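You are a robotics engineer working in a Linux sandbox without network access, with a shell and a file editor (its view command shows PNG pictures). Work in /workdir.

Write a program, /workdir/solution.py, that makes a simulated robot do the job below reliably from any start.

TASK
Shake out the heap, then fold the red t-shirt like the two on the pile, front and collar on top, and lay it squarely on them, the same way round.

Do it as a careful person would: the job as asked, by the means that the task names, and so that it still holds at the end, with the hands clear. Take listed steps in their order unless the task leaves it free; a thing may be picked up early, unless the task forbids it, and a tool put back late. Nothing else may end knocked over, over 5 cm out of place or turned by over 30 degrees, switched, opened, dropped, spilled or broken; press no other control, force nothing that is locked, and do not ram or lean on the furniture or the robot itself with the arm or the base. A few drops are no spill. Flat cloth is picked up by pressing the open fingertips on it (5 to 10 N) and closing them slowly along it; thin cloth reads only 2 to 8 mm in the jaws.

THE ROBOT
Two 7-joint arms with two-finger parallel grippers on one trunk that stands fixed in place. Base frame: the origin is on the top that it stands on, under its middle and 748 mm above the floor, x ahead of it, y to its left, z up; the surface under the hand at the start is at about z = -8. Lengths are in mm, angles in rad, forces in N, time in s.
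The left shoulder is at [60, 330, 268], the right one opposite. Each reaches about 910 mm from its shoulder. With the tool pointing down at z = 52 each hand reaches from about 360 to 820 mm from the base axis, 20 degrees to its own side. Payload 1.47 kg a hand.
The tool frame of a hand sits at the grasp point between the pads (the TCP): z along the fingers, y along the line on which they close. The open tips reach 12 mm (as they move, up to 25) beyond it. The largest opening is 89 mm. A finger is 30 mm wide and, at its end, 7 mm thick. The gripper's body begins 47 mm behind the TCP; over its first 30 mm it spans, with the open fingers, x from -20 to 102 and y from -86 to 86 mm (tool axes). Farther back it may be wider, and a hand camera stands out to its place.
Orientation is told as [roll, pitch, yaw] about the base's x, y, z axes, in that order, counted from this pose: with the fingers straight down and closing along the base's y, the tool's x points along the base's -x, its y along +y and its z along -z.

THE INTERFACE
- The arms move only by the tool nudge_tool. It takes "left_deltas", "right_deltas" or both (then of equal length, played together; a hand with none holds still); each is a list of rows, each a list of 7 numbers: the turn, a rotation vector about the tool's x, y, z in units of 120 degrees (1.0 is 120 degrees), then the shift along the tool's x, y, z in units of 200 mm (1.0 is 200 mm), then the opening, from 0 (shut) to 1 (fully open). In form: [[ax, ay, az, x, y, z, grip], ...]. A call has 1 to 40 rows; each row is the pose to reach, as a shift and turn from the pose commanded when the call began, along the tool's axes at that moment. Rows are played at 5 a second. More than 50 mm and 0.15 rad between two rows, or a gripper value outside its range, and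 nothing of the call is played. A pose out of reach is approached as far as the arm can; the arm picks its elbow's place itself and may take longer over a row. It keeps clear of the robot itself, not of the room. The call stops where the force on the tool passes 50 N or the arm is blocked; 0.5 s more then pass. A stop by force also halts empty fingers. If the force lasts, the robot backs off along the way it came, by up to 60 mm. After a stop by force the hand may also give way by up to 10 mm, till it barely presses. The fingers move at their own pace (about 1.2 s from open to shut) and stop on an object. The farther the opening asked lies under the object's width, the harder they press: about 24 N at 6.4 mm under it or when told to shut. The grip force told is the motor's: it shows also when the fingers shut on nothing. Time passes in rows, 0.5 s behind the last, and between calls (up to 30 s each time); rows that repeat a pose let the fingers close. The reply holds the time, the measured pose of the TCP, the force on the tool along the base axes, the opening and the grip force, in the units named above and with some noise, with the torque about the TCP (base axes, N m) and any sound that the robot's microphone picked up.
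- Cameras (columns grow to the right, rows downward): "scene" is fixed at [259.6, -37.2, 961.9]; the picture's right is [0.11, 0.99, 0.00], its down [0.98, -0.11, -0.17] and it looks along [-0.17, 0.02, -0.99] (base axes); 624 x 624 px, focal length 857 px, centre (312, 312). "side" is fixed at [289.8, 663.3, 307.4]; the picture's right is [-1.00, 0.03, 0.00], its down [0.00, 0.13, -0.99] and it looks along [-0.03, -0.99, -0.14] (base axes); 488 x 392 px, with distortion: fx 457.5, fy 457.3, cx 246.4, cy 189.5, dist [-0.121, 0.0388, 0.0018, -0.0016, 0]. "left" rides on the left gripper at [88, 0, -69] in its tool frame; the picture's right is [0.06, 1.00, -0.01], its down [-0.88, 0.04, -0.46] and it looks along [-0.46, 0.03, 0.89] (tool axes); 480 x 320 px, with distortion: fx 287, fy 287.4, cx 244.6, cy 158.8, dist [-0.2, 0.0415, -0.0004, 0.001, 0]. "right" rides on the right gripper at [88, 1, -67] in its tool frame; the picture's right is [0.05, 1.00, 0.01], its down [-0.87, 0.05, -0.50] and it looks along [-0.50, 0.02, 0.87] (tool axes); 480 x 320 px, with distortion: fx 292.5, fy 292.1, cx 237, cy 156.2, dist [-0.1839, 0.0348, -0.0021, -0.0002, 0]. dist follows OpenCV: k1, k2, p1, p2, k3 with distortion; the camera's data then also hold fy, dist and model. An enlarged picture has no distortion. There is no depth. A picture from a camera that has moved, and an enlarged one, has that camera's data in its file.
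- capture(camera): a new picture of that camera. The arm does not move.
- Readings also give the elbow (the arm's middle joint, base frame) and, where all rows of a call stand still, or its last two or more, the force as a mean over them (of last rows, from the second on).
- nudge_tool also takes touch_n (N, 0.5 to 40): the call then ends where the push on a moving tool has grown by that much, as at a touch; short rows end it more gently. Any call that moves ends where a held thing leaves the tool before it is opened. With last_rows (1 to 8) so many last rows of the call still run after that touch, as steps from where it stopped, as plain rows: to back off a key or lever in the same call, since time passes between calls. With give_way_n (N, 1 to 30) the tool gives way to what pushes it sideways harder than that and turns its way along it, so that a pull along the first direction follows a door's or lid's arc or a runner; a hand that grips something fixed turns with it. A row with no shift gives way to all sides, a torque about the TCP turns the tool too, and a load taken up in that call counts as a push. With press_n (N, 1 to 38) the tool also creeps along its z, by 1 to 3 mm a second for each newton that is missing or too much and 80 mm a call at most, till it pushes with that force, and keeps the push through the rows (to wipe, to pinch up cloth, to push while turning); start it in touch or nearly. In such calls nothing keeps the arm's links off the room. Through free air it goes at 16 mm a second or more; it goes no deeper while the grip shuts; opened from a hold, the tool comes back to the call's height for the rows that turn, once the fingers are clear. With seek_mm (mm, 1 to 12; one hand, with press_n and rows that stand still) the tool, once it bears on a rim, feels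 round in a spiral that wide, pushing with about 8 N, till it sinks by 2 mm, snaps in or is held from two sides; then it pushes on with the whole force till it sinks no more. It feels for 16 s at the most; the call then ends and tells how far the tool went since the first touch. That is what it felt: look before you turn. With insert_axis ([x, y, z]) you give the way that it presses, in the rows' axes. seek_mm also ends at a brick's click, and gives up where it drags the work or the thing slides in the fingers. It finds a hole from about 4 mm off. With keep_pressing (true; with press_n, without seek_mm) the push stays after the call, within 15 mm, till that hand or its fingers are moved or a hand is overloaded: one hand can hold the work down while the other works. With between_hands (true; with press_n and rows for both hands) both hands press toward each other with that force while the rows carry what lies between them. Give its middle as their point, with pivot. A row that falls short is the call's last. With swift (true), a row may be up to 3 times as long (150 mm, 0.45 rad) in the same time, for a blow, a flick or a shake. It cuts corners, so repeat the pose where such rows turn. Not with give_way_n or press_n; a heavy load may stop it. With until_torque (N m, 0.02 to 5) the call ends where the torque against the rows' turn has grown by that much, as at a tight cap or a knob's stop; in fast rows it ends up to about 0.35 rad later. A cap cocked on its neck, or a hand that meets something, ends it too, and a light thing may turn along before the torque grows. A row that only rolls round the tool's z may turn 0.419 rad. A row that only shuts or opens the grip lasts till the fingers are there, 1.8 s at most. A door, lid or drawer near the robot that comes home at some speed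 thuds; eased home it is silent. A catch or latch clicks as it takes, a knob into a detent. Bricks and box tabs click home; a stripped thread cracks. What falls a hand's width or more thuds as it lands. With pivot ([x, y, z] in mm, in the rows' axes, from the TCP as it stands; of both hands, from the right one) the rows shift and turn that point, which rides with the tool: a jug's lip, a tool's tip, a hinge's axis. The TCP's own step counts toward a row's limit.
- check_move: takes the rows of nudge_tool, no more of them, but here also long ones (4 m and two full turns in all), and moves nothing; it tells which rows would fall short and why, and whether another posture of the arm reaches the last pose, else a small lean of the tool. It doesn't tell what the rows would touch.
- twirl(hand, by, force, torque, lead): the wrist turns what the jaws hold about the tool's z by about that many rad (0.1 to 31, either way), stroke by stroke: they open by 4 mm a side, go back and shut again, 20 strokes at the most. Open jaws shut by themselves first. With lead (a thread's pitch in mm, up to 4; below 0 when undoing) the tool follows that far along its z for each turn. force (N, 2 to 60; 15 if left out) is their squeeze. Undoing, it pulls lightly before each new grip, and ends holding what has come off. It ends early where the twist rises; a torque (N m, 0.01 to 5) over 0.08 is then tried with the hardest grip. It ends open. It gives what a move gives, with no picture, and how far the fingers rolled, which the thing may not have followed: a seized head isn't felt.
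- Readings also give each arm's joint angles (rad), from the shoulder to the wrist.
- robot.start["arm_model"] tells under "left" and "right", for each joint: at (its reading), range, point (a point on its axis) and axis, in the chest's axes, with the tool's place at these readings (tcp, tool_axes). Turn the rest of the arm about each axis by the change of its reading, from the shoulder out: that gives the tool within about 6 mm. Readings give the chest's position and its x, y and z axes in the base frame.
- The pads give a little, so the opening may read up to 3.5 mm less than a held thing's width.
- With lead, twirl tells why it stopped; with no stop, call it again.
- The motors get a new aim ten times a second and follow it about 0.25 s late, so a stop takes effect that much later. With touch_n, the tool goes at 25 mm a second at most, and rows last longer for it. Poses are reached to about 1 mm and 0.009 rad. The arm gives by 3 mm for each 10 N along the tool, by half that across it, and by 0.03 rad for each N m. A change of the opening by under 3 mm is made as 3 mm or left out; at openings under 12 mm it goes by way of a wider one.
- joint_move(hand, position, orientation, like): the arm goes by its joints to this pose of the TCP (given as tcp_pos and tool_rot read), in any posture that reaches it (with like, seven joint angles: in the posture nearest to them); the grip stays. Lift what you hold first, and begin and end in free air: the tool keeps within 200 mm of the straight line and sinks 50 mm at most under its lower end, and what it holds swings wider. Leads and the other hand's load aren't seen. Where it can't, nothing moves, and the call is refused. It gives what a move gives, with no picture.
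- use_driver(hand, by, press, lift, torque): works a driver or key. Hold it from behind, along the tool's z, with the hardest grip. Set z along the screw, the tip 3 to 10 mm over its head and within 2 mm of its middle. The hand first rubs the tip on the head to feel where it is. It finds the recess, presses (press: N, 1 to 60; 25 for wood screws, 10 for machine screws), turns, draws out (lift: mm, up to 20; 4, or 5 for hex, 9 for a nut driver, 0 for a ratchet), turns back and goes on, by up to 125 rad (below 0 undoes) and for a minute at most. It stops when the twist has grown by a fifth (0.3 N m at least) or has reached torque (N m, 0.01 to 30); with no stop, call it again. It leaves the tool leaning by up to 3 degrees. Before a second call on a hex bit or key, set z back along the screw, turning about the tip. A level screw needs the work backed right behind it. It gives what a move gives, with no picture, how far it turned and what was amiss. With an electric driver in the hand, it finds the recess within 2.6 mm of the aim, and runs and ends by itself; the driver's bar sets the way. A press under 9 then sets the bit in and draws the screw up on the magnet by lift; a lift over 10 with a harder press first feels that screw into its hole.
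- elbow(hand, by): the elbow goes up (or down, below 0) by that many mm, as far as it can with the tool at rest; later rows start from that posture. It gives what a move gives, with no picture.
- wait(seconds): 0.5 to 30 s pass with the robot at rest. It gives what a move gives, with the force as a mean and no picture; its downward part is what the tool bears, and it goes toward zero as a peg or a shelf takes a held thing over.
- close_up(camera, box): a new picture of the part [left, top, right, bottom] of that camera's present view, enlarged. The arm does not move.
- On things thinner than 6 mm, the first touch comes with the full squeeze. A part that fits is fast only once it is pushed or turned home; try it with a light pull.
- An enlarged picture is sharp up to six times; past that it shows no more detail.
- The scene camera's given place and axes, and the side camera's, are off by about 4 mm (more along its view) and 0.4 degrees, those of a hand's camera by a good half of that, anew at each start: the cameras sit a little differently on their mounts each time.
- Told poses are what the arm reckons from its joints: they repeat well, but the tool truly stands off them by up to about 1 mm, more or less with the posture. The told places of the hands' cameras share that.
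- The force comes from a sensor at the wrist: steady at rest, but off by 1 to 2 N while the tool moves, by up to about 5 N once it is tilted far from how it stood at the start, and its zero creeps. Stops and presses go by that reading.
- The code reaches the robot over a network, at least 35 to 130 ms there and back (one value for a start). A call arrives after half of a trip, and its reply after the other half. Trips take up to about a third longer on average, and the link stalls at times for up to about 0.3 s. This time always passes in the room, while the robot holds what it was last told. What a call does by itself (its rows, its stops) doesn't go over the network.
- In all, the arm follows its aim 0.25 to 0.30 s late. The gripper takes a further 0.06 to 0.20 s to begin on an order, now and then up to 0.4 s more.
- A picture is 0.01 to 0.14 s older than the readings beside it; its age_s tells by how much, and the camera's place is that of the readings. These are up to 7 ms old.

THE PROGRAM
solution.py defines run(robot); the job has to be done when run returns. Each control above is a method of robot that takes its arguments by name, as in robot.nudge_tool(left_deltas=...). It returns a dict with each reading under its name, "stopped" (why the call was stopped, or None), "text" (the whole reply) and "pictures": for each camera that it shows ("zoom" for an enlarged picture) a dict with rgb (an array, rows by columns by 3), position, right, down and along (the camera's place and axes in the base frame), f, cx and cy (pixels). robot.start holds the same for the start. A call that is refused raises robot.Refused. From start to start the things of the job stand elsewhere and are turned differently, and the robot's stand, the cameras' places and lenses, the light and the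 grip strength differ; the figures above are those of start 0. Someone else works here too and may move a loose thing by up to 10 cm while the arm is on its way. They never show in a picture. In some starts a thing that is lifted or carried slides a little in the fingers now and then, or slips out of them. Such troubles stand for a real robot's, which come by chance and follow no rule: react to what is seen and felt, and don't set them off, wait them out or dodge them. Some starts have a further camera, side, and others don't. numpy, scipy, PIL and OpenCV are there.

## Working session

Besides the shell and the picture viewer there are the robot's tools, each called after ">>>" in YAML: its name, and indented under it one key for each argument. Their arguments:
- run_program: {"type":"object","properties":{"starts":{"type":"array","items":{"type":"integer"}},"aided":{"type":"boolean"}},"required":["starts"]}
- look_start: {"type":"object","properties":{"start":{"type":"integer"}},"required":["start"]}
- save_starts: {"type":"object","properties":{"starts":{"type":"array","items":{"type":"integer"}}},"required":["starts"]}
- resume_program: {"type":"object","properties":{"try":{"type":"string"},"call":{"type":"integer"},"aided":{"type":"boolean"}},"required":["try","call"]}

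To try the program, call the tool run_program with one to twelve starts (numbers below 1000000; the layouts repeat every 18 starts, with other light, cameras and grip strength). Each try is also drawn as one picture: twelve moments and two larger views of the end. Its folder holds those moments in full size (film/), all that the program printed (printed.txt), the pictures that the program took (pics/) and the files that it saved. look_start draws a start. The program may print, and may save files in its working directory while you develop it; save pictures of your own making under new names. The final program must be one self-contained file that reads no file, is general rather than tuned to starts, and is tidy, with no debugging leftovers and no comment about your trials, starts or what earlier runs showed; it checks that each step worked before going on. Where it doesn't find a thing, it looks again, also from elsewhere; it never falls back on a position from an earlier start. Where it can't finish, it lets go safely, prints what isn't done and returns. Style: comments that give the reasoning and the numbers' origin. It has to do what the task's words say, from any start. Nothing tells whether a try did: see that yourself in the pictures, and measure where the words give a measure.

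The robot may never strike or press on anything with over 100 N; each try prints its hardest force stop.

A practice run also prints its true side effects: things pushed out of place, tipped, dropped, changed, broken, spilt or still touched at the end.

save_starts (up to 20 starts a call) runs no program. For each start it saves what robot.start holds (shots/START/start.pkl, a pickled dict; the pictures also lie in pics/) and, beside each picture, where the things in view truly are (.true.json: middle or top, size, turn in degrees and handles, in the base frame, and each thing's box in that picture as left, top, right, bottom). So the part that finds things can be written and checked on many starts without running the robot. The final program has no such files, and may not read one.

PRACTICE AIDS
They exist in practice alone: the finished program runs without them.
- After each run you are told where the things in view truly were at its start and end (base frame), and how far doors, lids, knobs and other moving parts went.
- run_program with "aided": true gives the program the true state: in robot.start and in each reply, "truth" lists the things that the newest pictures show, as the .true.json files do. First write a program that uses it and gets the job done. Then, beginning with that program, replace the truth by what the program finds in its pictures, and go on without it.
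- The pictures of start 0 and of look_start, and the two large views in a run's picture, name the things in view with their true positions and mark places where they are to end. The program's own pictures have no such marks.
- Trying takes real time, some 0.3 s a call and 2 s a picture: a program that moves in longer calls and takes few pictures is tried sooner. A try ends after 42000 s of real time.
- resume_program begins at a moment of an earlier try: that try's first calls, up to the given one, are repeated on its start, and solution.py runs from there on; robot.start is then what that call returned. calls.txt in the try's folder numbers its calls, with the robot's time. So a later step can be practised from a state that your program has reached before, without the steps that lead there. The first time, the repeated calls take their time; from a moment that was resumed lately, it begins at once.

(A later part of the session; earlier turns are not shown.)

```bash
cd /workdir && sed -n 1,400p src/e_job.py
```

```text
# ---------------------------------------------------------------- looking

class Eyes:
    """Looks straight down with a hand's camera: seen so, the height of the cloth hardly shifts
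    its outline, and these cameras are the best calibrated ones."""

    def __init__(self, robot, arms, room):
        self.robot, self.arms, self.room = robot, arms, room
        self.alarm = np.inf     # the middle of the outline that last seemed to have been moved
        self.mounts = {}
        for hand in HANDS:
            picture, axes = self.capture(hand), tool_axes(arms.pose[hand])
            self.mounts[hand] = ((picture["position"] - np.array(robot.start[hand + "_tcp_pos"])) @ axes,
                                 picture["along"] @ axes)

    def capture(self, hand):
        self.hand, self.picture = hand, self.robot.capture(camera=hand)["pictures"][hand]
        return self.picture

    def view_pose(self, hand, middle, height, yaw):
        """The fingers fill the picture's lower corners, so `middle` is put 0.09 rad above its centre."""
        eye, gaze = self.mounts[hand]
        pose = np.array([0, 0, 0, yaw, 0, 0, FULL_OPEN])
        slant = (tool_axes(pose) @ gaze)[:2]
        pose[4:6] = np.arcsin(norm(slant)) * unit(slant)
        axes = tool_axes(pose)
        pose[:3] = [*(middle + 0.09 * height * heading(yaw)), height] - axes @ eye - tcp_offset(pose, axes)
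        return pose

    def views(self, hand, middle, height):
        way = middle - SHOULDER[hand][:2]
        options = np.array(list(itertools.product((0, 50, 100), angle_of(way) + np.arange(0.3, 6, 0.25))))
        poses = np.array([self.view_pose(hand, middle, height - lower, yaw) for lower, yaw in options])
        return Choices(hand, poses, options[:, 0] / 15 + norm(way) / 200, self.room, spare=30)

    def look(self, middle, height):
        """A picture from over that place, or from as near to it as an arm safely gets."""
        for place in np.linspace(middle, (300, 0), 6):
            views = {hand: self.views(hand, place, height) for hand in HANDS}
            hand = min(HANDS, key=lambda h: views[h].cost[0])
            if views[hand].cost[0] < AWKWARD:
                break
        self.arms.open_wide()
        self.arms.reach({hand: views[hand].poses[0], OTHER[hand]: PARKED[OTHER[hand]]})
        return self.capture(hand)

    def enlarge(self, places, z, margin):
        """A close-up, within the last picture, of these places and `margin` mm round them."""
        picture = self.picture
        pixels = project(picture, np.column_stack([places, np.full(len(places), z)]))
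        size = np.array(picture["rgb"].shape[1::-1])
        need = np.ptp(pixels, axis=0) + 2 * margin * picture["f"] / (picture["position"][2] - z)
        half = size * min((need / size).max(), 0.95) / 2
        middle = np.clip((pixels.min(0) + pixels.max(0)) / 2, half, size - half)
        box = np.concatenate([middle - half, middle + half]).round().astype(int).tolist()
        return self.robot.close_up(camera=self.hand, box=box)["pictures"]["zoom"]

    def overviews(self):
        """Ever more pictures of the bench: first of its middle, then from either side."""
        self.arms.open_wide()
        self.arms.reach({h: self.view_pose(h, np.array([375, 210 * SIDE[h]]), 700, PI) for h in HANDS})
        pictures = [self.capture(hand) for hand in HANDS]
        yield pictures
        for place in ((280, 560), (280, -560), (300, 0)):
            pictures.append(self.look(np.array(place, float), 620))
            yield pictures

    def red_in(self, picture, z, grid):
        rgb, seen = grid.view(picture, z)
        mask = red_cloth(rgb, seen & self.room.on_bench(grid.places()), grid.cell)
        # Even a tight heap covers more than a hand's span squared.
        return Outline(grid, mask) if mask is not None and mask.sum() * grid.cell ** 2 > 120 ** 2 else None

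    def shirt_places(self, guess):
        if guess is not None:
            yield guess
        for pictures in self.overviews():
            found = [self.red_in(picture, self.room.level + 20, self.room.grid) for picture in pictures[-2:]]
            if any(found):
                yield max(filter(None, found), key=lambda outline: outline.area).middle

    def shirt(self, guess, z, height):
        """The red shirt's outline, taken to lie at height z."""
        for place in self.shirt_places(guess):
            for _ in range(3):
                rough = self.red_in(self.look(place, height), z, Grid(place, 480, 3.0))
                if rough is None:
                    break
                if norm(rough.middle - place) < 55:
                    return self.red_in(self.enlarge(rough.edge, z, 45), z, Grid(rough.middle, 350)) or rough
                place = rough.middle
        raise Impossible("the red shirt is nowhere to be seen")

    def yellow_places(self, pictures):
        """Where the pile may be, likeliest first. The grain of wood leads by a few grey levels."""
        grid, places = self.room.grid, self.room.grid.places()
        shown = [grid.view(picture, self.room.level + 30) for picture in pictures]
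        lead = np.max([yellow_lead(grid, rgb, seen & self.room.on_bench(places)) for rgb, seen in shown], 0)
        lead[places[..., 0] < 50] = 0       # behind the robot's feet
        for _ in range(3):
            if lead.max() > 6:
                place = places.reshape(-1, 2)[lead.argmax()]
                lead[norm(places - place) < 150] = 0
                yield place

    def pile(self, place, top=None):
        """The pile's top shirt and its height, or None. The outline is that of the shirt's
        rounded sides, 8 mm under its top. Two folded shirts are about 35 mm high."""
        z = self.room.level + 35 if top is None else top
        for _ in range(2):
            self.look(place, 500)
            picture = self.enlarge([place], z, 185)
            pile = find_pile(picture, z - 8, place)
            if pile is None or norm(pile.outline.middle - place) < 40:
                break
            place = pile.outline.middle
        if pile is not None and top is None:
            hand = self.hand
            self.arms.move({hand: [shifted(self.arms.pose[hand], 140 * unit((330, 0) - place + (0, 150 * SIDE[hand])))]})
            self.capture(hand)
            z = matching_height(picture, self.enlarge([place], z, 185), pile.outline.middle, z + np.arange(-20, 31))
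            pile = find_pile(picture, z - 8, pile.outline.middle)
        return pile and (pile, z)

    def finds_moved(self, hand, z, outline, middle, half, tint, least):
        """Whether that hand's camera shows the cloth `least` mm or more off its outline. If a
        new look after such an alarm gave the same outline, the alarm was false."""
        moved = drift(self.capture(hand), z, outline, middle, half, tint)
        say('drift', moved)  #D
        if norm(moved) < least or norm(outline.middle - self.alarm) < 8:
            return False
        self.alarm = outline.middle
        return True

    def collar_error(self):
        """How far the collar's end of a half-laid packet lies to the left of the pile's. The
        hanging half hides the far side from each camera, so each judges its own side. An edge
        that is not seen counts as lying right."""
        pile, errors = self.room.pile, []
        grid = Grid(pile.at(pile.length - 5), (60, 160), axis=pile.up)
        starts = pile.at(pile.length - np.arange(36.0, 56.0))       # at the shoulders
        for hand in HANDS:
            rgb, seen = grid.view(self.capture(hand), self.room.pile_top + 25)      # it still lies loosely
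            red = redness(blur(rgb, 1)) * seen
            mask = largest_part(red > max(0.11, 0.42 * np.percentile(red, 90)))
            if mask.sum() < 1500:
                continue
            side = np.sign(dot(self.arms.pose[hand][:2] - pile.hem, pile.across))
            outward = side * pile.across
            reach = Outline(grid, mask).reach(starts, outward)
            shown = grid.read(1.0 * seen, starts + (reach[:, None] + 4) * outward) * (reach > 0) > 0.5
            error = np.median(reach) - pile.outline.reach(starts, outward).max()
            if shown.mean() > 0.6 and abs(error) < 45:      # else the hanging half is in the way
                errors.append(side * error)
        say('   sides', errors)  #D
        # Each is good to 8 mm. If they disagree by far more, neither is trusted.
        return np.mean(errors) if errors and np.ptp(errors) < 30 else 0


# ---------------------------------------------------------------- handling the cloth

class Hands:
    """Carries out pairs of tracks."""

    def __init__(self, arms, eyes, room):
        self.arms, self.eyes, self.room = arms, eyes, room
        self.deeper = 0         # after a miss, the next pinch is set this much farther in
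        self.inset = 0          # and so is its outer finger, if that landed on something

    def holding(self):
        """Pinched cloth reads 2 mm or more, empty jaws 0."""
        return [hand for hand in HANDS if self.arms.pose[hand][6] == 0 and self.arms.width(hand) > 0.9]

    def touch_bench(self, shirt_middle):
        """The bench's height, felt at a bare place. The robot stands within about 1 cm of it."""
        room, arms = self.room, self.arms
        places = Grid((390, 0), (120, 480), 20.0).places().reshape(-1, 2)
        clear = np.minimum(room.margin(places), norm(places - shirt_middle) - 200)
        merits = np.minimum(clear, 90) - abs(norm(abs(places) - SHOULDER["left"][:2]) - 370) / 10
        for _ in range(3):
            place = places[merits.argmax()]
            hand = "left" if place[1] > 0 else "right"
            pose = np.array([*place, 20, PI + angle_of(place - SHOULDER[hand][:2]), 0, 0, 40])
            pose = Choices(hand, pose + np.outer(np.linspace(-2.4, 2.4, 9), np.eye(7)[3]), 0.0, room, spare=40).poses[0]
            arms.reach({hand: shifted(pose, up=130), OTHER[hand]: PARKED[OTHER[hand]]})
            arms.move({hand: [pose]})
            arms.play({hand: [shifted(pose, up=-1.5 * k) for k in range(1, 36)]}, touch_n=3)
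            level = arms.pose[hand][2]
            arms.move({hand: [shifted(pose, up=130)]})
            if -26 < level < 12:
                return level
            merits[norm(places - place) < 150] -= 1000
        raise Setback("the bench's top was not felt")

    def approach(self, grips, tracks):
        """Bring the hands over their first Stations, in a way that lets them reach all others.
        Gives each hand's Grip and poses. The controller's check does not know that the elbows are
        raised on the way, so if no plan passes it, an easy one is taken all the same."""
        plans = itertools.takewhile(lambda item: item[0] < UNSAFE, plan_tracks(tracks, self.room))
        doubted = []
        for cost, plan in itertools.chain(itertools.islice(plans, 4), doubted):
            say('plan', cost and round(cost), {h: p[[0, -3]].round(2).tolist() for h, p in plan.items()})  #D
            first = {hand: poses[0] for hand, poses in plan.items()}
            self.arms.reach(stand_off(first, self.room, 140))
            own = {hand: min(grips, key=lambda g: norm(g.middle - first[hand][:2])) for hand in HANDS}
            paths = {h: [first[h], shifted(first[h], own[h].held - own[h].middle), *plan[h][1:]] for h in HANDS}
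            if cost is None or self.arms.can(paths):
                self.arms.move({hand: [shifted(pose, up=75)] for hand, pose in first.items()}, 25)
                return own, plan
            if cost < AWKWARD:
                doubted.append((None, plan))
        raise Setback("the arms cannot do that where the shirt lies")

    def pinch(self, outline, grips, tracks):
        """Press the open fingertips on the cloth and close them along it. Gives the plan."""
        arms, (grips, plan) = self.arms, self.approach(grips, tracks)
        if any(self.eyes.finds_moved(h, plan[h][0, 2] + 6, outline, plan[h][0, :2], 70, redness, 25) for h in HANDS):
            raise Missed("the shirt has been moved")
        down = {hand: shifted(plan[hand][0], -(self.deeper + self.inset) * grip.out, 4, grip.opening + 2 * self.deeper)
                for hand, grip in grips.items()}
        arms.move({hand: [shifted(pose, up=14)] for hand, pose in down.items()})
        if not arms.play({hand: [pose] for hand, pose in down.items()}, touch_n=10) and arms.reading["stopped"]:
            self.inset += 12
            raise Missed("something lies under a finger")
        rows = {hand: [shifted(pose, (grips[hand].held - grips[hand].middle) * k, opening=pose[6] * (1 - k))
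                       for k in (0, 0, 0, 0, 0.25, 0.5, 0.75, 1, 1)] for hand, pose in arms.pose.items()}
        closed = arms.play(rows, press_n=9.5 if self.deeper else 7)
        arms.trail = [{hand: shifted(pose, up=12) for hand, pose in arms.pose.items()}]
        if not closed or len(self.holding()) < 2:
            self.deeper = min(self.deeper + 4, 8)
            raise Missed("a pinch came up empty")
        self.deeper = self.inset = 0
        return plan

    def follow(self, plan, first, last, stride):
        self.arms.move({hand: poses[first:last] for hand, poses in plan.items()}, stride)
        if len(self.holding()) < 2:
            raise Missed("the shirt slipped out of the fingers")

    def travel(self, plan, first, last, period):
        """Carry hanging cloth in a whole number of its swings (`period` rows), so that it ends still."""
        way = max(norm(np.diff(poses[first - 1:last, :3], axis=0)).sum() for poses in plan.values())
        self.follow(plan, first, last, max(way, 1) / (period * np.ceil(max(way, 1) / (36 * period))))

    def stretch(self, plan, most):
        """Draw the hands apart until the cloth is taut, then ease it."""
        arms = self.arms
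        apart, planned = (plan["left"][k, :2] - plan["right"][k, :2] for k in (TAUT - 1, TAUT))
        rows = {hand: [] for hand in HANDS}
        for span, (hand, poses) in itertools.product(np.linspace(norm(apart), most, 25)[1:], plan.items()):
            share = np.clip((span - norm(apart)) / max(norm(planned) - norm(apart), (most - norm(apart)) / 2), 0, 1)
            pose = poses[TAUT - 1] + share * (poses[TAUT] - poses[TAUT - 1]) * [0, 0, 0, 0, 1, 1, 0]
            rows[hand].append(shifted(pose, SIDE[hand] * unit(apart) * (span - norm(apart)) / 2))
        clear = arms.clear_poses(rows)
        if clear:
            arms.play({hand: rows[hand][:clear] for hand in HANDS}, touch_n=4)
            arms.move({h: [shifted(arms.pose[h], -SIDE[h] * unit(apart) * 8)] for h in HANDS})

    def shake(self):
        arms = self.arms
        arms.play({h: [shifted(arms.pose[h], up=up) for up in (-25, 30, -35, 30, -35, 0)] for h in HANDS}, swift=True)

    def release(self, plan):
        """The fingers take about 0.6 s to open, so the first three rows are short."""
        paths = {}
        for hand, (*_, down, swept, risen) in plan.items():
            way = unit(swept[:2] - down[:2])
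            paths[hand] = [shifted(down, way * by, (swept[2] - down[2]) * by / 16, share * swept[6])
                           for by, share in ((3, 0.6), (8, 1), (16, 1))]
            paths[hand] += [swept, risen]
        self.arms.move(paths)
        self.withdraw()

    def withdraw(self):
        arms = self.arms
        up = np.clip(self.room.level + 170 - min(pose[2] for pose in arms.pose.values()), 0, 120)
        arms.move({hand: [pose] for hand, pose in stand_off(arms.pose, self.room, up).items()})

    def one_hand(self, stations, room):
        """Bring a hand over the first of the Stations that it reaches. Gives it and its poses. The
        other hand waits high up, which sets its upper arm upright and out of the way."""
        _, hand, poses = single_handed(stations, room)
        if poses:
            self.arms.reach(stand_off({hand: poses[0], OTHER[hand]: PARKED[OTHER[hand]]}, room, 150))
            self.arms.move({hand: [shifted(poses[0], up=100)]}, 15)
        return hand, poses

    def slide(self, packet, by, turn):
        """Shift and turn the packet under the fingertips. Their pads hold on it, and its layers on
        each other, better than it does on the bench; a harder press would shear the layers."""
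        arms, (hand, poses) = self.arms, self.one_hand(sliding(packet, by, turn, self.room), self.room)
        if len(poses) < 3:
            raise Setback("no hand can slide the shirt that way")
        arms.move({hand: poses[:1]})
        arms.play({hand: poses[:1] * 16}, press_n=5)
        path = np.linspace(poses[0], poses[-1], min(int(max(norm(by) / 14, abs(turn) / 0.07)) + 2, 39))
        arms.play({hand: [shifted(pose, up=arms.pose[hand][2] - pose[2]) for pose in (*path, path[-1])]}, press_n=5)
        say('slid', by, turn)  #D
        arms.move({hand: [shifted(arms.pose[hand], up=60)]}, 20)
        self.withdraw()

    def push_pile(self, by):
        nudges = pushing(self.room.pile, by, self.room)
        hand, poses = self.one_hand(nudges, self.room.with_pile(None))
        if len(poses) < len(nudges):
            raise Setback("no hand can push the pile that way")
        say('push', by, hand, np.array(poses)[:, :6].round(2).tolist())  #D
        self.arms.move({hand: poses}, 15)
        self.withdraw()

    def stroke(self, stations, room):
        """Move the fingertips slowly through the Stations, if a hand reaches them all."""
        if len(single_handed(stations, room)[2]) < len(stations):
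            return False
        hand, poses = self.one_hand(stations, room)
        self.arms.move({hand: [shifted(poses[0], up=20), *poses, shifted(poses[-1], up=60)]}, [40, *[14] * len(poses), 40])
        self.withdraw()
        return True

    def tuck_in(self, strip):
        """Push back a sleeve's end that sticks out over a folded side. Tells if there was one.
        The fingers rise over the strip's own edge, which is some 10 mm thick."""
        along, side, tip, edge = protrusion(strip)
        say('tuck', along, side, tip, edge)  #D
        return tip > max(edge, strip_widths(self.room)[0] / 2 - 8) + 10 and self.stroke(
            [Station(strip.at(along, side * off), self.room.level + up, angle_of(strip.across), pressing=True)
             for off, up in ((tip + 18, 3), (edge + 12, 5), (edge, 13), (edge - 25, 17))], self.room)

    def square_up(self, outline, out):
        """Push back what hangs more than 10 mm over that side of the pile. Tells if anything did.
        The fingertips pass over the lowest shirt. Cloth springs back, so they go half their
        width beyond the pile's edge."""
        room = self.room
        line = (room.pile.outline.edge @ out).max()
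        beyond = outline.edge @ out - line
        if beyond.max() < 10:
            return False
        along = outline.edge[beyond > beyond.max() / 2] @ left_of(out)
        say('square', out, beyond.max(), np.ptp(along))  #D
        return self.stroke([Station(np.median(along) * left_of(out) + (line + off) * out, room.pile_top - 7,
                                    angle_of(left_of(out)), np.clip(np.ptp(along) / 2 - 10, 12, 56), pressing=True)
                            for off in (beyond.max() + 30, 2, 2, 35)], room.with_pile(None))

    def pat(self, body):
        """Pat the air out of the shirt on the pile. Fingertips that go down to just under the
        pile's former top press with about 5 N."""
        places = [body.at(along * body.length, over * body.width) for along, over in (
            (0.3, -0.27), (0.3, 0), (0.3, 0.27), (0.62, 0.27), (0.62, 0), (0.62, -0.27), (0.46, -0.14), (0.46, 0.14))]
        z = max(self.room.pile_top - 6, self.room.level + 22)
        stations = [Station(place, z, angle_of(body.up), 34, pressing=True) for place in places]
        hand, poses = self.one_hand(stations, self.room)
        if poses:
            self.arms.move({hand: [shifted(pose, up=up) for pose in poses for up in (70, 30, 0, 0, 35, 70)]})
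            self.withdraw()

    def let_go(self):
        """After a setback: take what is held back the way it came, open the fingers and rise."""
        arms = self.arms
        with contextlib.suppress(Setback, arms.robot.Refused):
            if self.holding():
                arms.move({hand: [poses[hand] for poses in reversed(arms.trail)] for hand in HANDS}, 46)
        with contextlib.suppress(Setback, arms.robot.Refused):
            arms.move({h: [shifted(pose, up=up, opening=max(pose[6], 36)) for up in (2, 2, 60)]
                       for h, pose in arms.pose.items()})
        with contextlib.suppress(Setback, arms.robot.Refused):
            self.withdraw()


# ---------------------------------------------------------------- the job

class Job:
    """The steps of the task. Each begins with a look, which also checks the step before it."""

    def __init__(self, robot):
        self.room = Room()
        self.arms = Arms(robot, self.room)
        self.eyes = Eyes(robot, self.arms, self.room)
        self.hands = Hands(self.arms, self.eyes, self.room)
        self.place = self.up = None         # where the shirt is thought to lie, and its collar to point
        self.width = self.length = None     # of its body, laid flat
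        self.size = None                    # of the shirts on the pile, before anything touched them
        self.stacking = None                # how it is to go on the pile
        self.home = None                    # the pile as it lay, if it had to be drawn in
        self.stacked = False
        self.chance = np.random.default_rng(0)

    def get_bearings(self):
        room, eyes = self.room, self.eyes
        for pictures in eyes.overviews():
            room.survey(pictures)
            heaps = [eyes.red_in(picture, 20, room.grid) for picture in pictures]
            pile = any(heaps) and next(filter(None, map(eyes.pile, eyes.yellow_places(pictures[-2:]))), None)
            if pile:
                break
        else:
            raise Impossible("the heap and the pile were not both found")
        room.set_pile(*pile)
        self.place = max(filter(None, heaps), key=lambda outline: outline.area).middle
        room.level = self.hands.touch_bench(self.place)
        say('room', room.level, room.depth, 'pile', room.pile.outline.middle, np.degrees(angle_of(room.pile.up)), room.pile.width, room.pile.length, room.pile_top)  #D
```

```bash
cd /workdir && sed -n 400,760p src/e_job.py
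```

```text
        say('room', room.level, room.depth, 'pile', room.pile.outline.middle, np.degrees(angle_of(room.pile.up)), room.pile.width, room.pile.length, room.pile_top)  #D
        # A t-shirt is folded to a little over half its width, and in half lengthwise.
        self.width, self.length = 1.8 * room.pile.width, 2 * room.pile.length
        self.size, self.stacking = room.pile.size(), plan_fetching(room)[1]

    def see_pile(self, expected):
        """Look at the pile, which may have been moved, and if it is not there, round about."""
        def places():
            yield expected.outline.middle
            yield from eyes.yellow_places([eyes.look(expected.outline.middle, 650)])

        eyes, top = self.eyes, self.room.pile_top
        self.room.set_pile(*next(filter(None, (eyes.pile(place, top) for place in places())), (expected, top)))

    def shift_pile(self, by):
        """Push the pile and look how far it went. If the red shirt hides it, that shirt shows it."""
        room = self.room
        before = self.see_stacked().outline.middle if self.stacked else None
        try:
            self.hands.push_pile(by)
        except Setback as setback:
            print(f"The push was broken off: {setback}.")
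            self.hands.let_go()
        if self.stacked:
            self.place = before + by
            room.set_pile(room.pile.moved(self.see_stacked().outline.middle - before), room.pile_top)
        else:
            self.see_pile(room.pile.moved(by))

    def fetch_pile(self):
        """Plan the stacking. A pile that the hands cannot both work on is pushed out for it."""
        self.see_pile(self.room.pile)
        for _ in range(4):
            by, self.stacking = plan_fetching(self.room, self.place)
            if not by.any():
                return
            tag('fetch')  #D
            self.home = self.home or self.room.pile
            self.shift_pile(by)
        raise Impossible("the pile could not be brought within reach")

    def return_pile(self):
        """Push a pile that was fetched back to its place."""
        for pushes_left in reversed(range(4 * bool(self.home))):
            tag('finback')  #D
            by = self.home.outline.middle - self.room.pile.outline.middle
            say('from home', by)  #D
            if norm(by) < 25:
                return
            if not pushes_left:
                raise Impossible("the pile is not back in its place")
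            self.shift_pile(by)

    def see(self, thickness=4, height=650):
        outline = self.eyes.shirt(self.place, self.room.level + thickness, height)
        self.place = outline.middle
        return outline

    def see_stacked(self):
        return folded_body(self.see(self.room.pile_top + 10 - self.room.level, 500), self.room.pile.up)

    def persist(self, step, *arguments):
        """A step whose pinch missed is begun anew."""
        for _ in range(4):
            try:
                return step(*arguments)
            except Missed as miss:
                print(f"Trying again: {miss}.")
                self.hands.let_go()
        raise Setback("the cloth could not be pinched")

    def shake_out(self, outline, body, ends, shunned):
        """Lift the shirt by two tips, draw it taut, shake it and lay it out. Gives where they end.
        Of the tips that lie worst for the arms, so many are `shunned`."""
        @functools.cache
        def opening(*grips):
            return plan_opening([g.held for g in grips], grips[0].out + grips[1].out, 1.3 * self.width,
                                self.width, self.length, room, functools.partial(lay_tracks, grips))

        room, hands = self.room, self.hands
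        tips = sorted(find_tips(outline, room), key=lambda tip: off_centre(tip.place))
        pairs = tip_pairs(tips[:max(len(tips) - shunned, 4)], body, ends, self.width, self.chance)[:8]
        if not pairs:
            raise Setback("the shirt has no two tips that can be taken")
        # A tip of a heap may be curled up and needs a long bite; a short one takes fewer layers.
        ways = [(AWKWARD * rank + handicap, grips) for rank, pair in enumerate(pairs)
                for handicap, grips in tip_grips(pair, 42 if ends is None else 32)]
        grips = cheapest(ways, lambda grips: best_cost([[grip.press(room.level)] for grip in grips], room),
                         lambda grips: opening(*grips)[0], usual=30, seconds=25)[1]
        tracks = opening(*grips)[1]
        say('tips', [g.held for g in grips])  #D
        plan = hands.pinch(outline, grips, tracks)
        order = sorted(HANDS, key=lambda hand: norm(plan[hand][0, :2] - grips[0].middle))
        hands.follow(plan, 1, TAUT, 45)
        hands.stretch(plan, max(1.6 * self.width, norm(grips[0].held - grips[1].held) + 40))
        hands.shake()
        # The span tells how far the shirt hangs, so the rest is planned anew.
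        now = dict(self.arms.pose)
        held, jaws = np.array([now[h][:2] for h in HANDS]), [now[h][3] + PI / 2 for h in HANDS]
        pointing = plan["left"][-1, :2] - plan["left"][SINKING, :2]
        tracks = plan_opening(held, pointing, norm(held[0] - held[1]), self.width, self.length, room,
                              functools.partial(laying, held, jaws), now)[1]
        plan = next(plan_tracks(tracks, room, now))[1]
        self.lay(plan, 1)
        return np.array([plan[hand][LETTING_GO, :2] for hand in order])

    def lay(self, plan, first):
        self.hands.travel(plan, first, SINKING, 5.45)       # a hanging shirt swings once in 1.1 s
        self.place = np.mean([poses[[SINKING, LETTING_GO], :2] for poses in plan.values()], (0, 1))
        self.hands.follow(plan, SINKING, LETTING_GO + 1, [27, 30, 40, 40, 14])
        self.hands.release(plan)

    def lay_by_hem(self, body, flip, spoilt):
        """Gives what the folding should cost at the best place."""
        grips = hem_grips(body)
        cost, tracks = plan_spreading(grips, flip, self.width, self.length, self.stacking, self.room, spoilt)
        self.up = unit(tracks[0][SINKING].pose[:2] - tracks[0][LETTING_GO].pose[:2])
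        plan = self.hands.pinch(body.outline, grips, tracks)
        self.hands.follow(plan, 1, 3, 45)
        self.hands.travel(plan, 3, TAUT + 1, 5.45)
        self.hands.shake()
        self.lay(plan, TAUT + 1)
        return cost

    def face_up(self, body, z, least=NECKLINE_SHOWS):
        picture = self.eyes.enlarge([body.at(body.length - 35)], z, 95)
        say('neckline', neckline(picture, z, body))  #D
        return neckline(picture, z, body) > least

    def best_pull(self, body, bearable):
        """How far the shirt has to be pulled for the folding's cost to be bearable, or None."""
        size = body.width, body.length
        cost, (_, _, pull) = cheapest(with_pulls(0, (body.hem, body.up), *size, self.room),
                                      *folding_costs(*size, self.stacking, self.room, body=body))
        say('folding cost', cost, pull)  #D
        return pull if cost < bearable else None

    def spread(self):
        """Get the shirt to lie flat and face down, at a place where it can be folded: a hold by
        the sleeves straightens its hem, and one by the hem then opens its top. Gives its Body and
        the pull that it needs."""
        ends, by_hem, patience, best, spoilt, shunned = None, 0, 2, None, [], 0
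        for attempt in range(24):
            tag('spread')  #D
            if attempt > PAR['loops']: break  #D
            try:
                outline = self.see()
                body = find_body(outline, 0.82 * self.width, 1.2 * self.width)
                # Rolled edges and wrinkles make it smaller; but its size is only reckoned from the pile's.
                least = 0.96 - 0.003 * attempt
                hem_straight = body is not None and body.width > least * self.width and body.roughness < 12
                flat = hem_straight and body.length > least * self.length and lies_flat(body)
                face_up = flat and self.face_up(body, self.room.level + 4)
                say('body', body and (body.hem, body.up, body.width, body.length, body.roughness, collar_middle(body), body.top(np.linspace(-.6, .6, 13) * body.width)), flat, face_up)  #D
                pull = self.best_pull(body, best + 70 * max(by_hem, 1)) if best and flat and not face_up else None
                if pull is not None:
                    return body, pull
                if flat and by_hem < 5:
                    patience = 2
                if best and by_hem > (1 if flat else 0):      # the first lay may only have turned it part of the way
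                    spoilt.append(self.up)
                if hem_straight and patience > 0:
                    ends, best = None, self.lay_by_hem(body, face_up, spoilt)
                    by_hem, patience = by_hem + 1, patience - 1
                else:
                    ends, by_hem, patience = self.shake_out(outline, body, ends, shunned), 0, 2
                shunned = 0
            except Setback as setback:
                print(f"Trying again: {setback}.")
                self.hands.let_go()
                if not isinstance(setback, Missed):     # the same step would fail the same way
                    by_hem, patience, shunned = 5, 0, (shunned + 2 * (patience == 0)) % 10
        raise Impossible("the shirt would not lie flat")

    def turn_over(self, outline, ways):
        plan = self.hands.pinch(outline, *easiest(ways, self.room)[1])
        self.hands.follow(plan, 1, LETTING_GO + 1, 32)
        self.hands.release(plan)

    def expect(self, width, length, thickness=4, height=650):
        """Look at the shirt, which should by now be an oblong of about that size."""
        outline = self.see(thickness, height)
        sides_in = width < 1.1 * self.room.pile.width       # then the width is final
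        body = folded_body(outline, self.up, 0.8 if sides_in else 0.5)
        say('expect', width, length, 'got', body.hem, body.up, body.width, body.length, body.roughness, overhang(body))  #D
        if abs(body.width - width) > (24 if sides_in else 30) or abs(body.length - length) > 35 or body.roughness > 16:
            raise Setback("a fold did not lie as it should")
        return body

    def fold_first_side(self, side, pull):
        tag('side')  #D
        body = self.expect(self.width, self.length)
        self.turn_over(body.outline, side_folds(body, side, first_crease(body, side, self.room), self.room, pull))
        self.place = self.place + (pull - 30) * side * body.across

    def fold_second_side(self, side):
        body = self.expect((self.width + strip_widths(self.room)[1]) / 2, self.length)
        self.turn_over(body.outline, side_folds(body, side, second_crease(body, side, self.room), self.room))

    def fold_hem(self):
        tag('strip')  #D
        body = self.expect(strip_widths(self.room)[1], self.length, 7)
        for _ in range(2):
            if self.hands.tuck_in(body):
                body = self.expect(strip_widths(self.room)[1], self.length, 7)
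        self.turn_over(body.outline, hem_folds(body, self.room))
        self.place = body.at(0.75 * body.length)

    def fold(self, body, pull):
        self.up = body.up
        self.persist(self.fold_first_side, near_side(body.up), pull)
        self.persist(self.fold_second_side, -near_side(body.up))
        self.persist(self.fold_hem)

    def ready_packet(self):
        """Look at the packet and, if it cannot be carried from where it lies, slide it to a better
        place. Gives its outline and the Grips and tracks of the carry."""
        room = self.room
        for slides_left in reversed(range(3)):
            tag('packet')  #D
            packet = self.expect(strip_widths(room)[1], room.pile.length, 12, 500)
            cost, grips, tracks = carry(packet, self.stacking)
            say('carry', cost)  #D
            if cost < EXTRA_STEP or not slides_left:
                break
            least, (by, turn) = plan_sliding(packet, self.stacking)
            say('packet slide', least, by, turn)  #D
            if least > cost:
                break
            self.hands.slide(packet, by, turn)
            self.place, self.up = self.place + by, heading(angle_of(packet.up) + turn)
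        return packet.outline, grips, tracks

    def stack(self):
        room, hands = self.room, self.hands
        tag('pile')  #D
        self.fetch_pile()
        plan = hands.pinch(*self.ready_packet())
        hands.follow(plan, 1, 3, 40)
        hands.travel(plan, 3, SINKING, 3.9)       # the packet swings once in 0.8 s
        tag('hang')  #D
        pile = room.pile.outline
        if any(self.eyes.finds_moved(hand, room.pile_top - 8, pile, pile.middle, 170, yellowness, 16) for hand in HANDS):
            raise Missed("the pile has been moved")
        plan = self.aim_collar(plan)
        hands.follow(plan, HALF_DOWN + 1, LETTING_GO + 1, [30, 14])
        self.place, self.stacked = room.pile.outline.middle, True
        hands.release(plan)

    def aim_collar(self, plan):
        """Lay the packet's collar half down and look. One pinch often takes more cloth than the
        other, so that it lands askew: it is then lifted and laid again. Gives the amended plan."""
        pile, hands = self.room.pile, self.hands
        plan = {hand: poses[SINKING - 1:] for hand, poses in plan.items()}
        hands.follow(plan, 1, HALF_DOWN + 1, [20, 30, 36])
        for _ in range(2):
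            tag('half')  #D
            aside = self.eyes.collar_error()
            say('collar error', round(aside))  #D
            if abs(aside) < 9:
                break
            fold = np.mean([poses[LETTING_GO, :2] for poses in plan.values()], 0)
            amended = ({hand: turned(poses, fold, -part * aside / (0.7 * pile.length)) for hand, poses in plan.items()}
                       for part in (1, 0.7, 0.4))
            better = next((paths for paths in amended
                           if self.arms.clear_poses(paths) == len(paths["left"]) and self.arms.can(paths)), None)
            if better is None:
                break
            hands.follow({hand: [*plan[hand][2::-1], better[hand][0]] for hand in HANDS}, 0, None, [36, 30, 20, 5])
            plan = better
            hands.follow(plan, 1, HALF_DOWN + 1, [20, 30, 36])
        else:  #D
            say('collar error', round(self.eyes.collar_error()))  #D
        return plan

    def neaten(self):
        pile = self.room.pile
        self.hands.pat(pile)
        tag('fintuck')  #D
        outline = self.see_stacked().outline
        for out in (pile.across, -pile.across, -pile.up):
            if self.hands.square_up(outline, out):
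                outline = self.see_stacked().outline

    def inspect(self):
        """What is amiss with the shirt on the pile, if anything."""
        tag('final')  #D
        pile, body = self.room.pile, self.see_stacked()
        ways = np.array([pile.up, -pile.up, pile.across, -pile.across]).T
        edges = (body.outline.edge @ ways).max(0) - (pile.outline.edge @ ways).max(0)
        # It was seen to lie face down before it was turned over, so a faint neckline will do.
        face_up = self.face_up(body, self.room.pile_top + 10, 0.8 * NECKLINE_SHOWS)
        print('edges', edges.round(), 'size', round(body.width), (body.size() - self.size).round(), 'collar', collar_middle(body), 'turn', np.degrees(wrap(angle_of(body.up) - angle_of(pile.up))).round(), 'over', round(overhang(body)), 'rough', round(body.roughness, 1), face_up)  #D
        if abs(edges).max() > 25:
            return "the shirt's edges are not on the pile's"
        if abs(body.size() - self.size).max() > 25:
            return "the shirt is not the size of those on the pile"
        if dot(body.up, pile.up) < np.cos(np.radians(15)):
            return "the shirt lies askew"
        if overhang(body) > 15:
            return "a part of the shirt sticks out"
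        return None if face_up else "the shirt's collar does not show"

    def unstack(self):
        room, hands = self.room, self.hands
        tag('unstack')  #D
        packet = self.see_stacked()
        plan = hands.pinch(packet.outline, *plan_unstacking(packet, room))
        hands.follow(plan, 1, 3, 40)
        self.lay(plan, 3)
        self.stacked = False

    def work(self):
        for tries_left in reversed(range(4)):
            if tries_left >= PAR['tries']: continue  #D
            try:
                if self.stacking is None:
                    self.get_bearings()
                if self.stacked:
                    self.persist(self.unstack)
                self.fold(*self.spread())
                self.persist(self.stack)
                self.neaten()
            except Setback as setback:
                print(f"Setback: {setback}.")
                self.hands.let_go()
            fault = self.inspect() if self.stacked else "the shirt is not on the pile"
            fault = fault or (PAR['redo'] and tries_left and 'forced')  #D
            if not fault:
                print("The red shirt lies folded on the pile.")
                return
            if not tries_left:
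                raise Impossible(fault)
            print(f"Starting over: {fault}.")


def run(robot):
    job = Job(robot)
    for part in (job.work, job.return_pile):
        try:
            part()
        except (Impossible, Setback, robot.Refused) as reason:
            job.hands.let_go()
            print(f"The job is not done: {reason}.")
```

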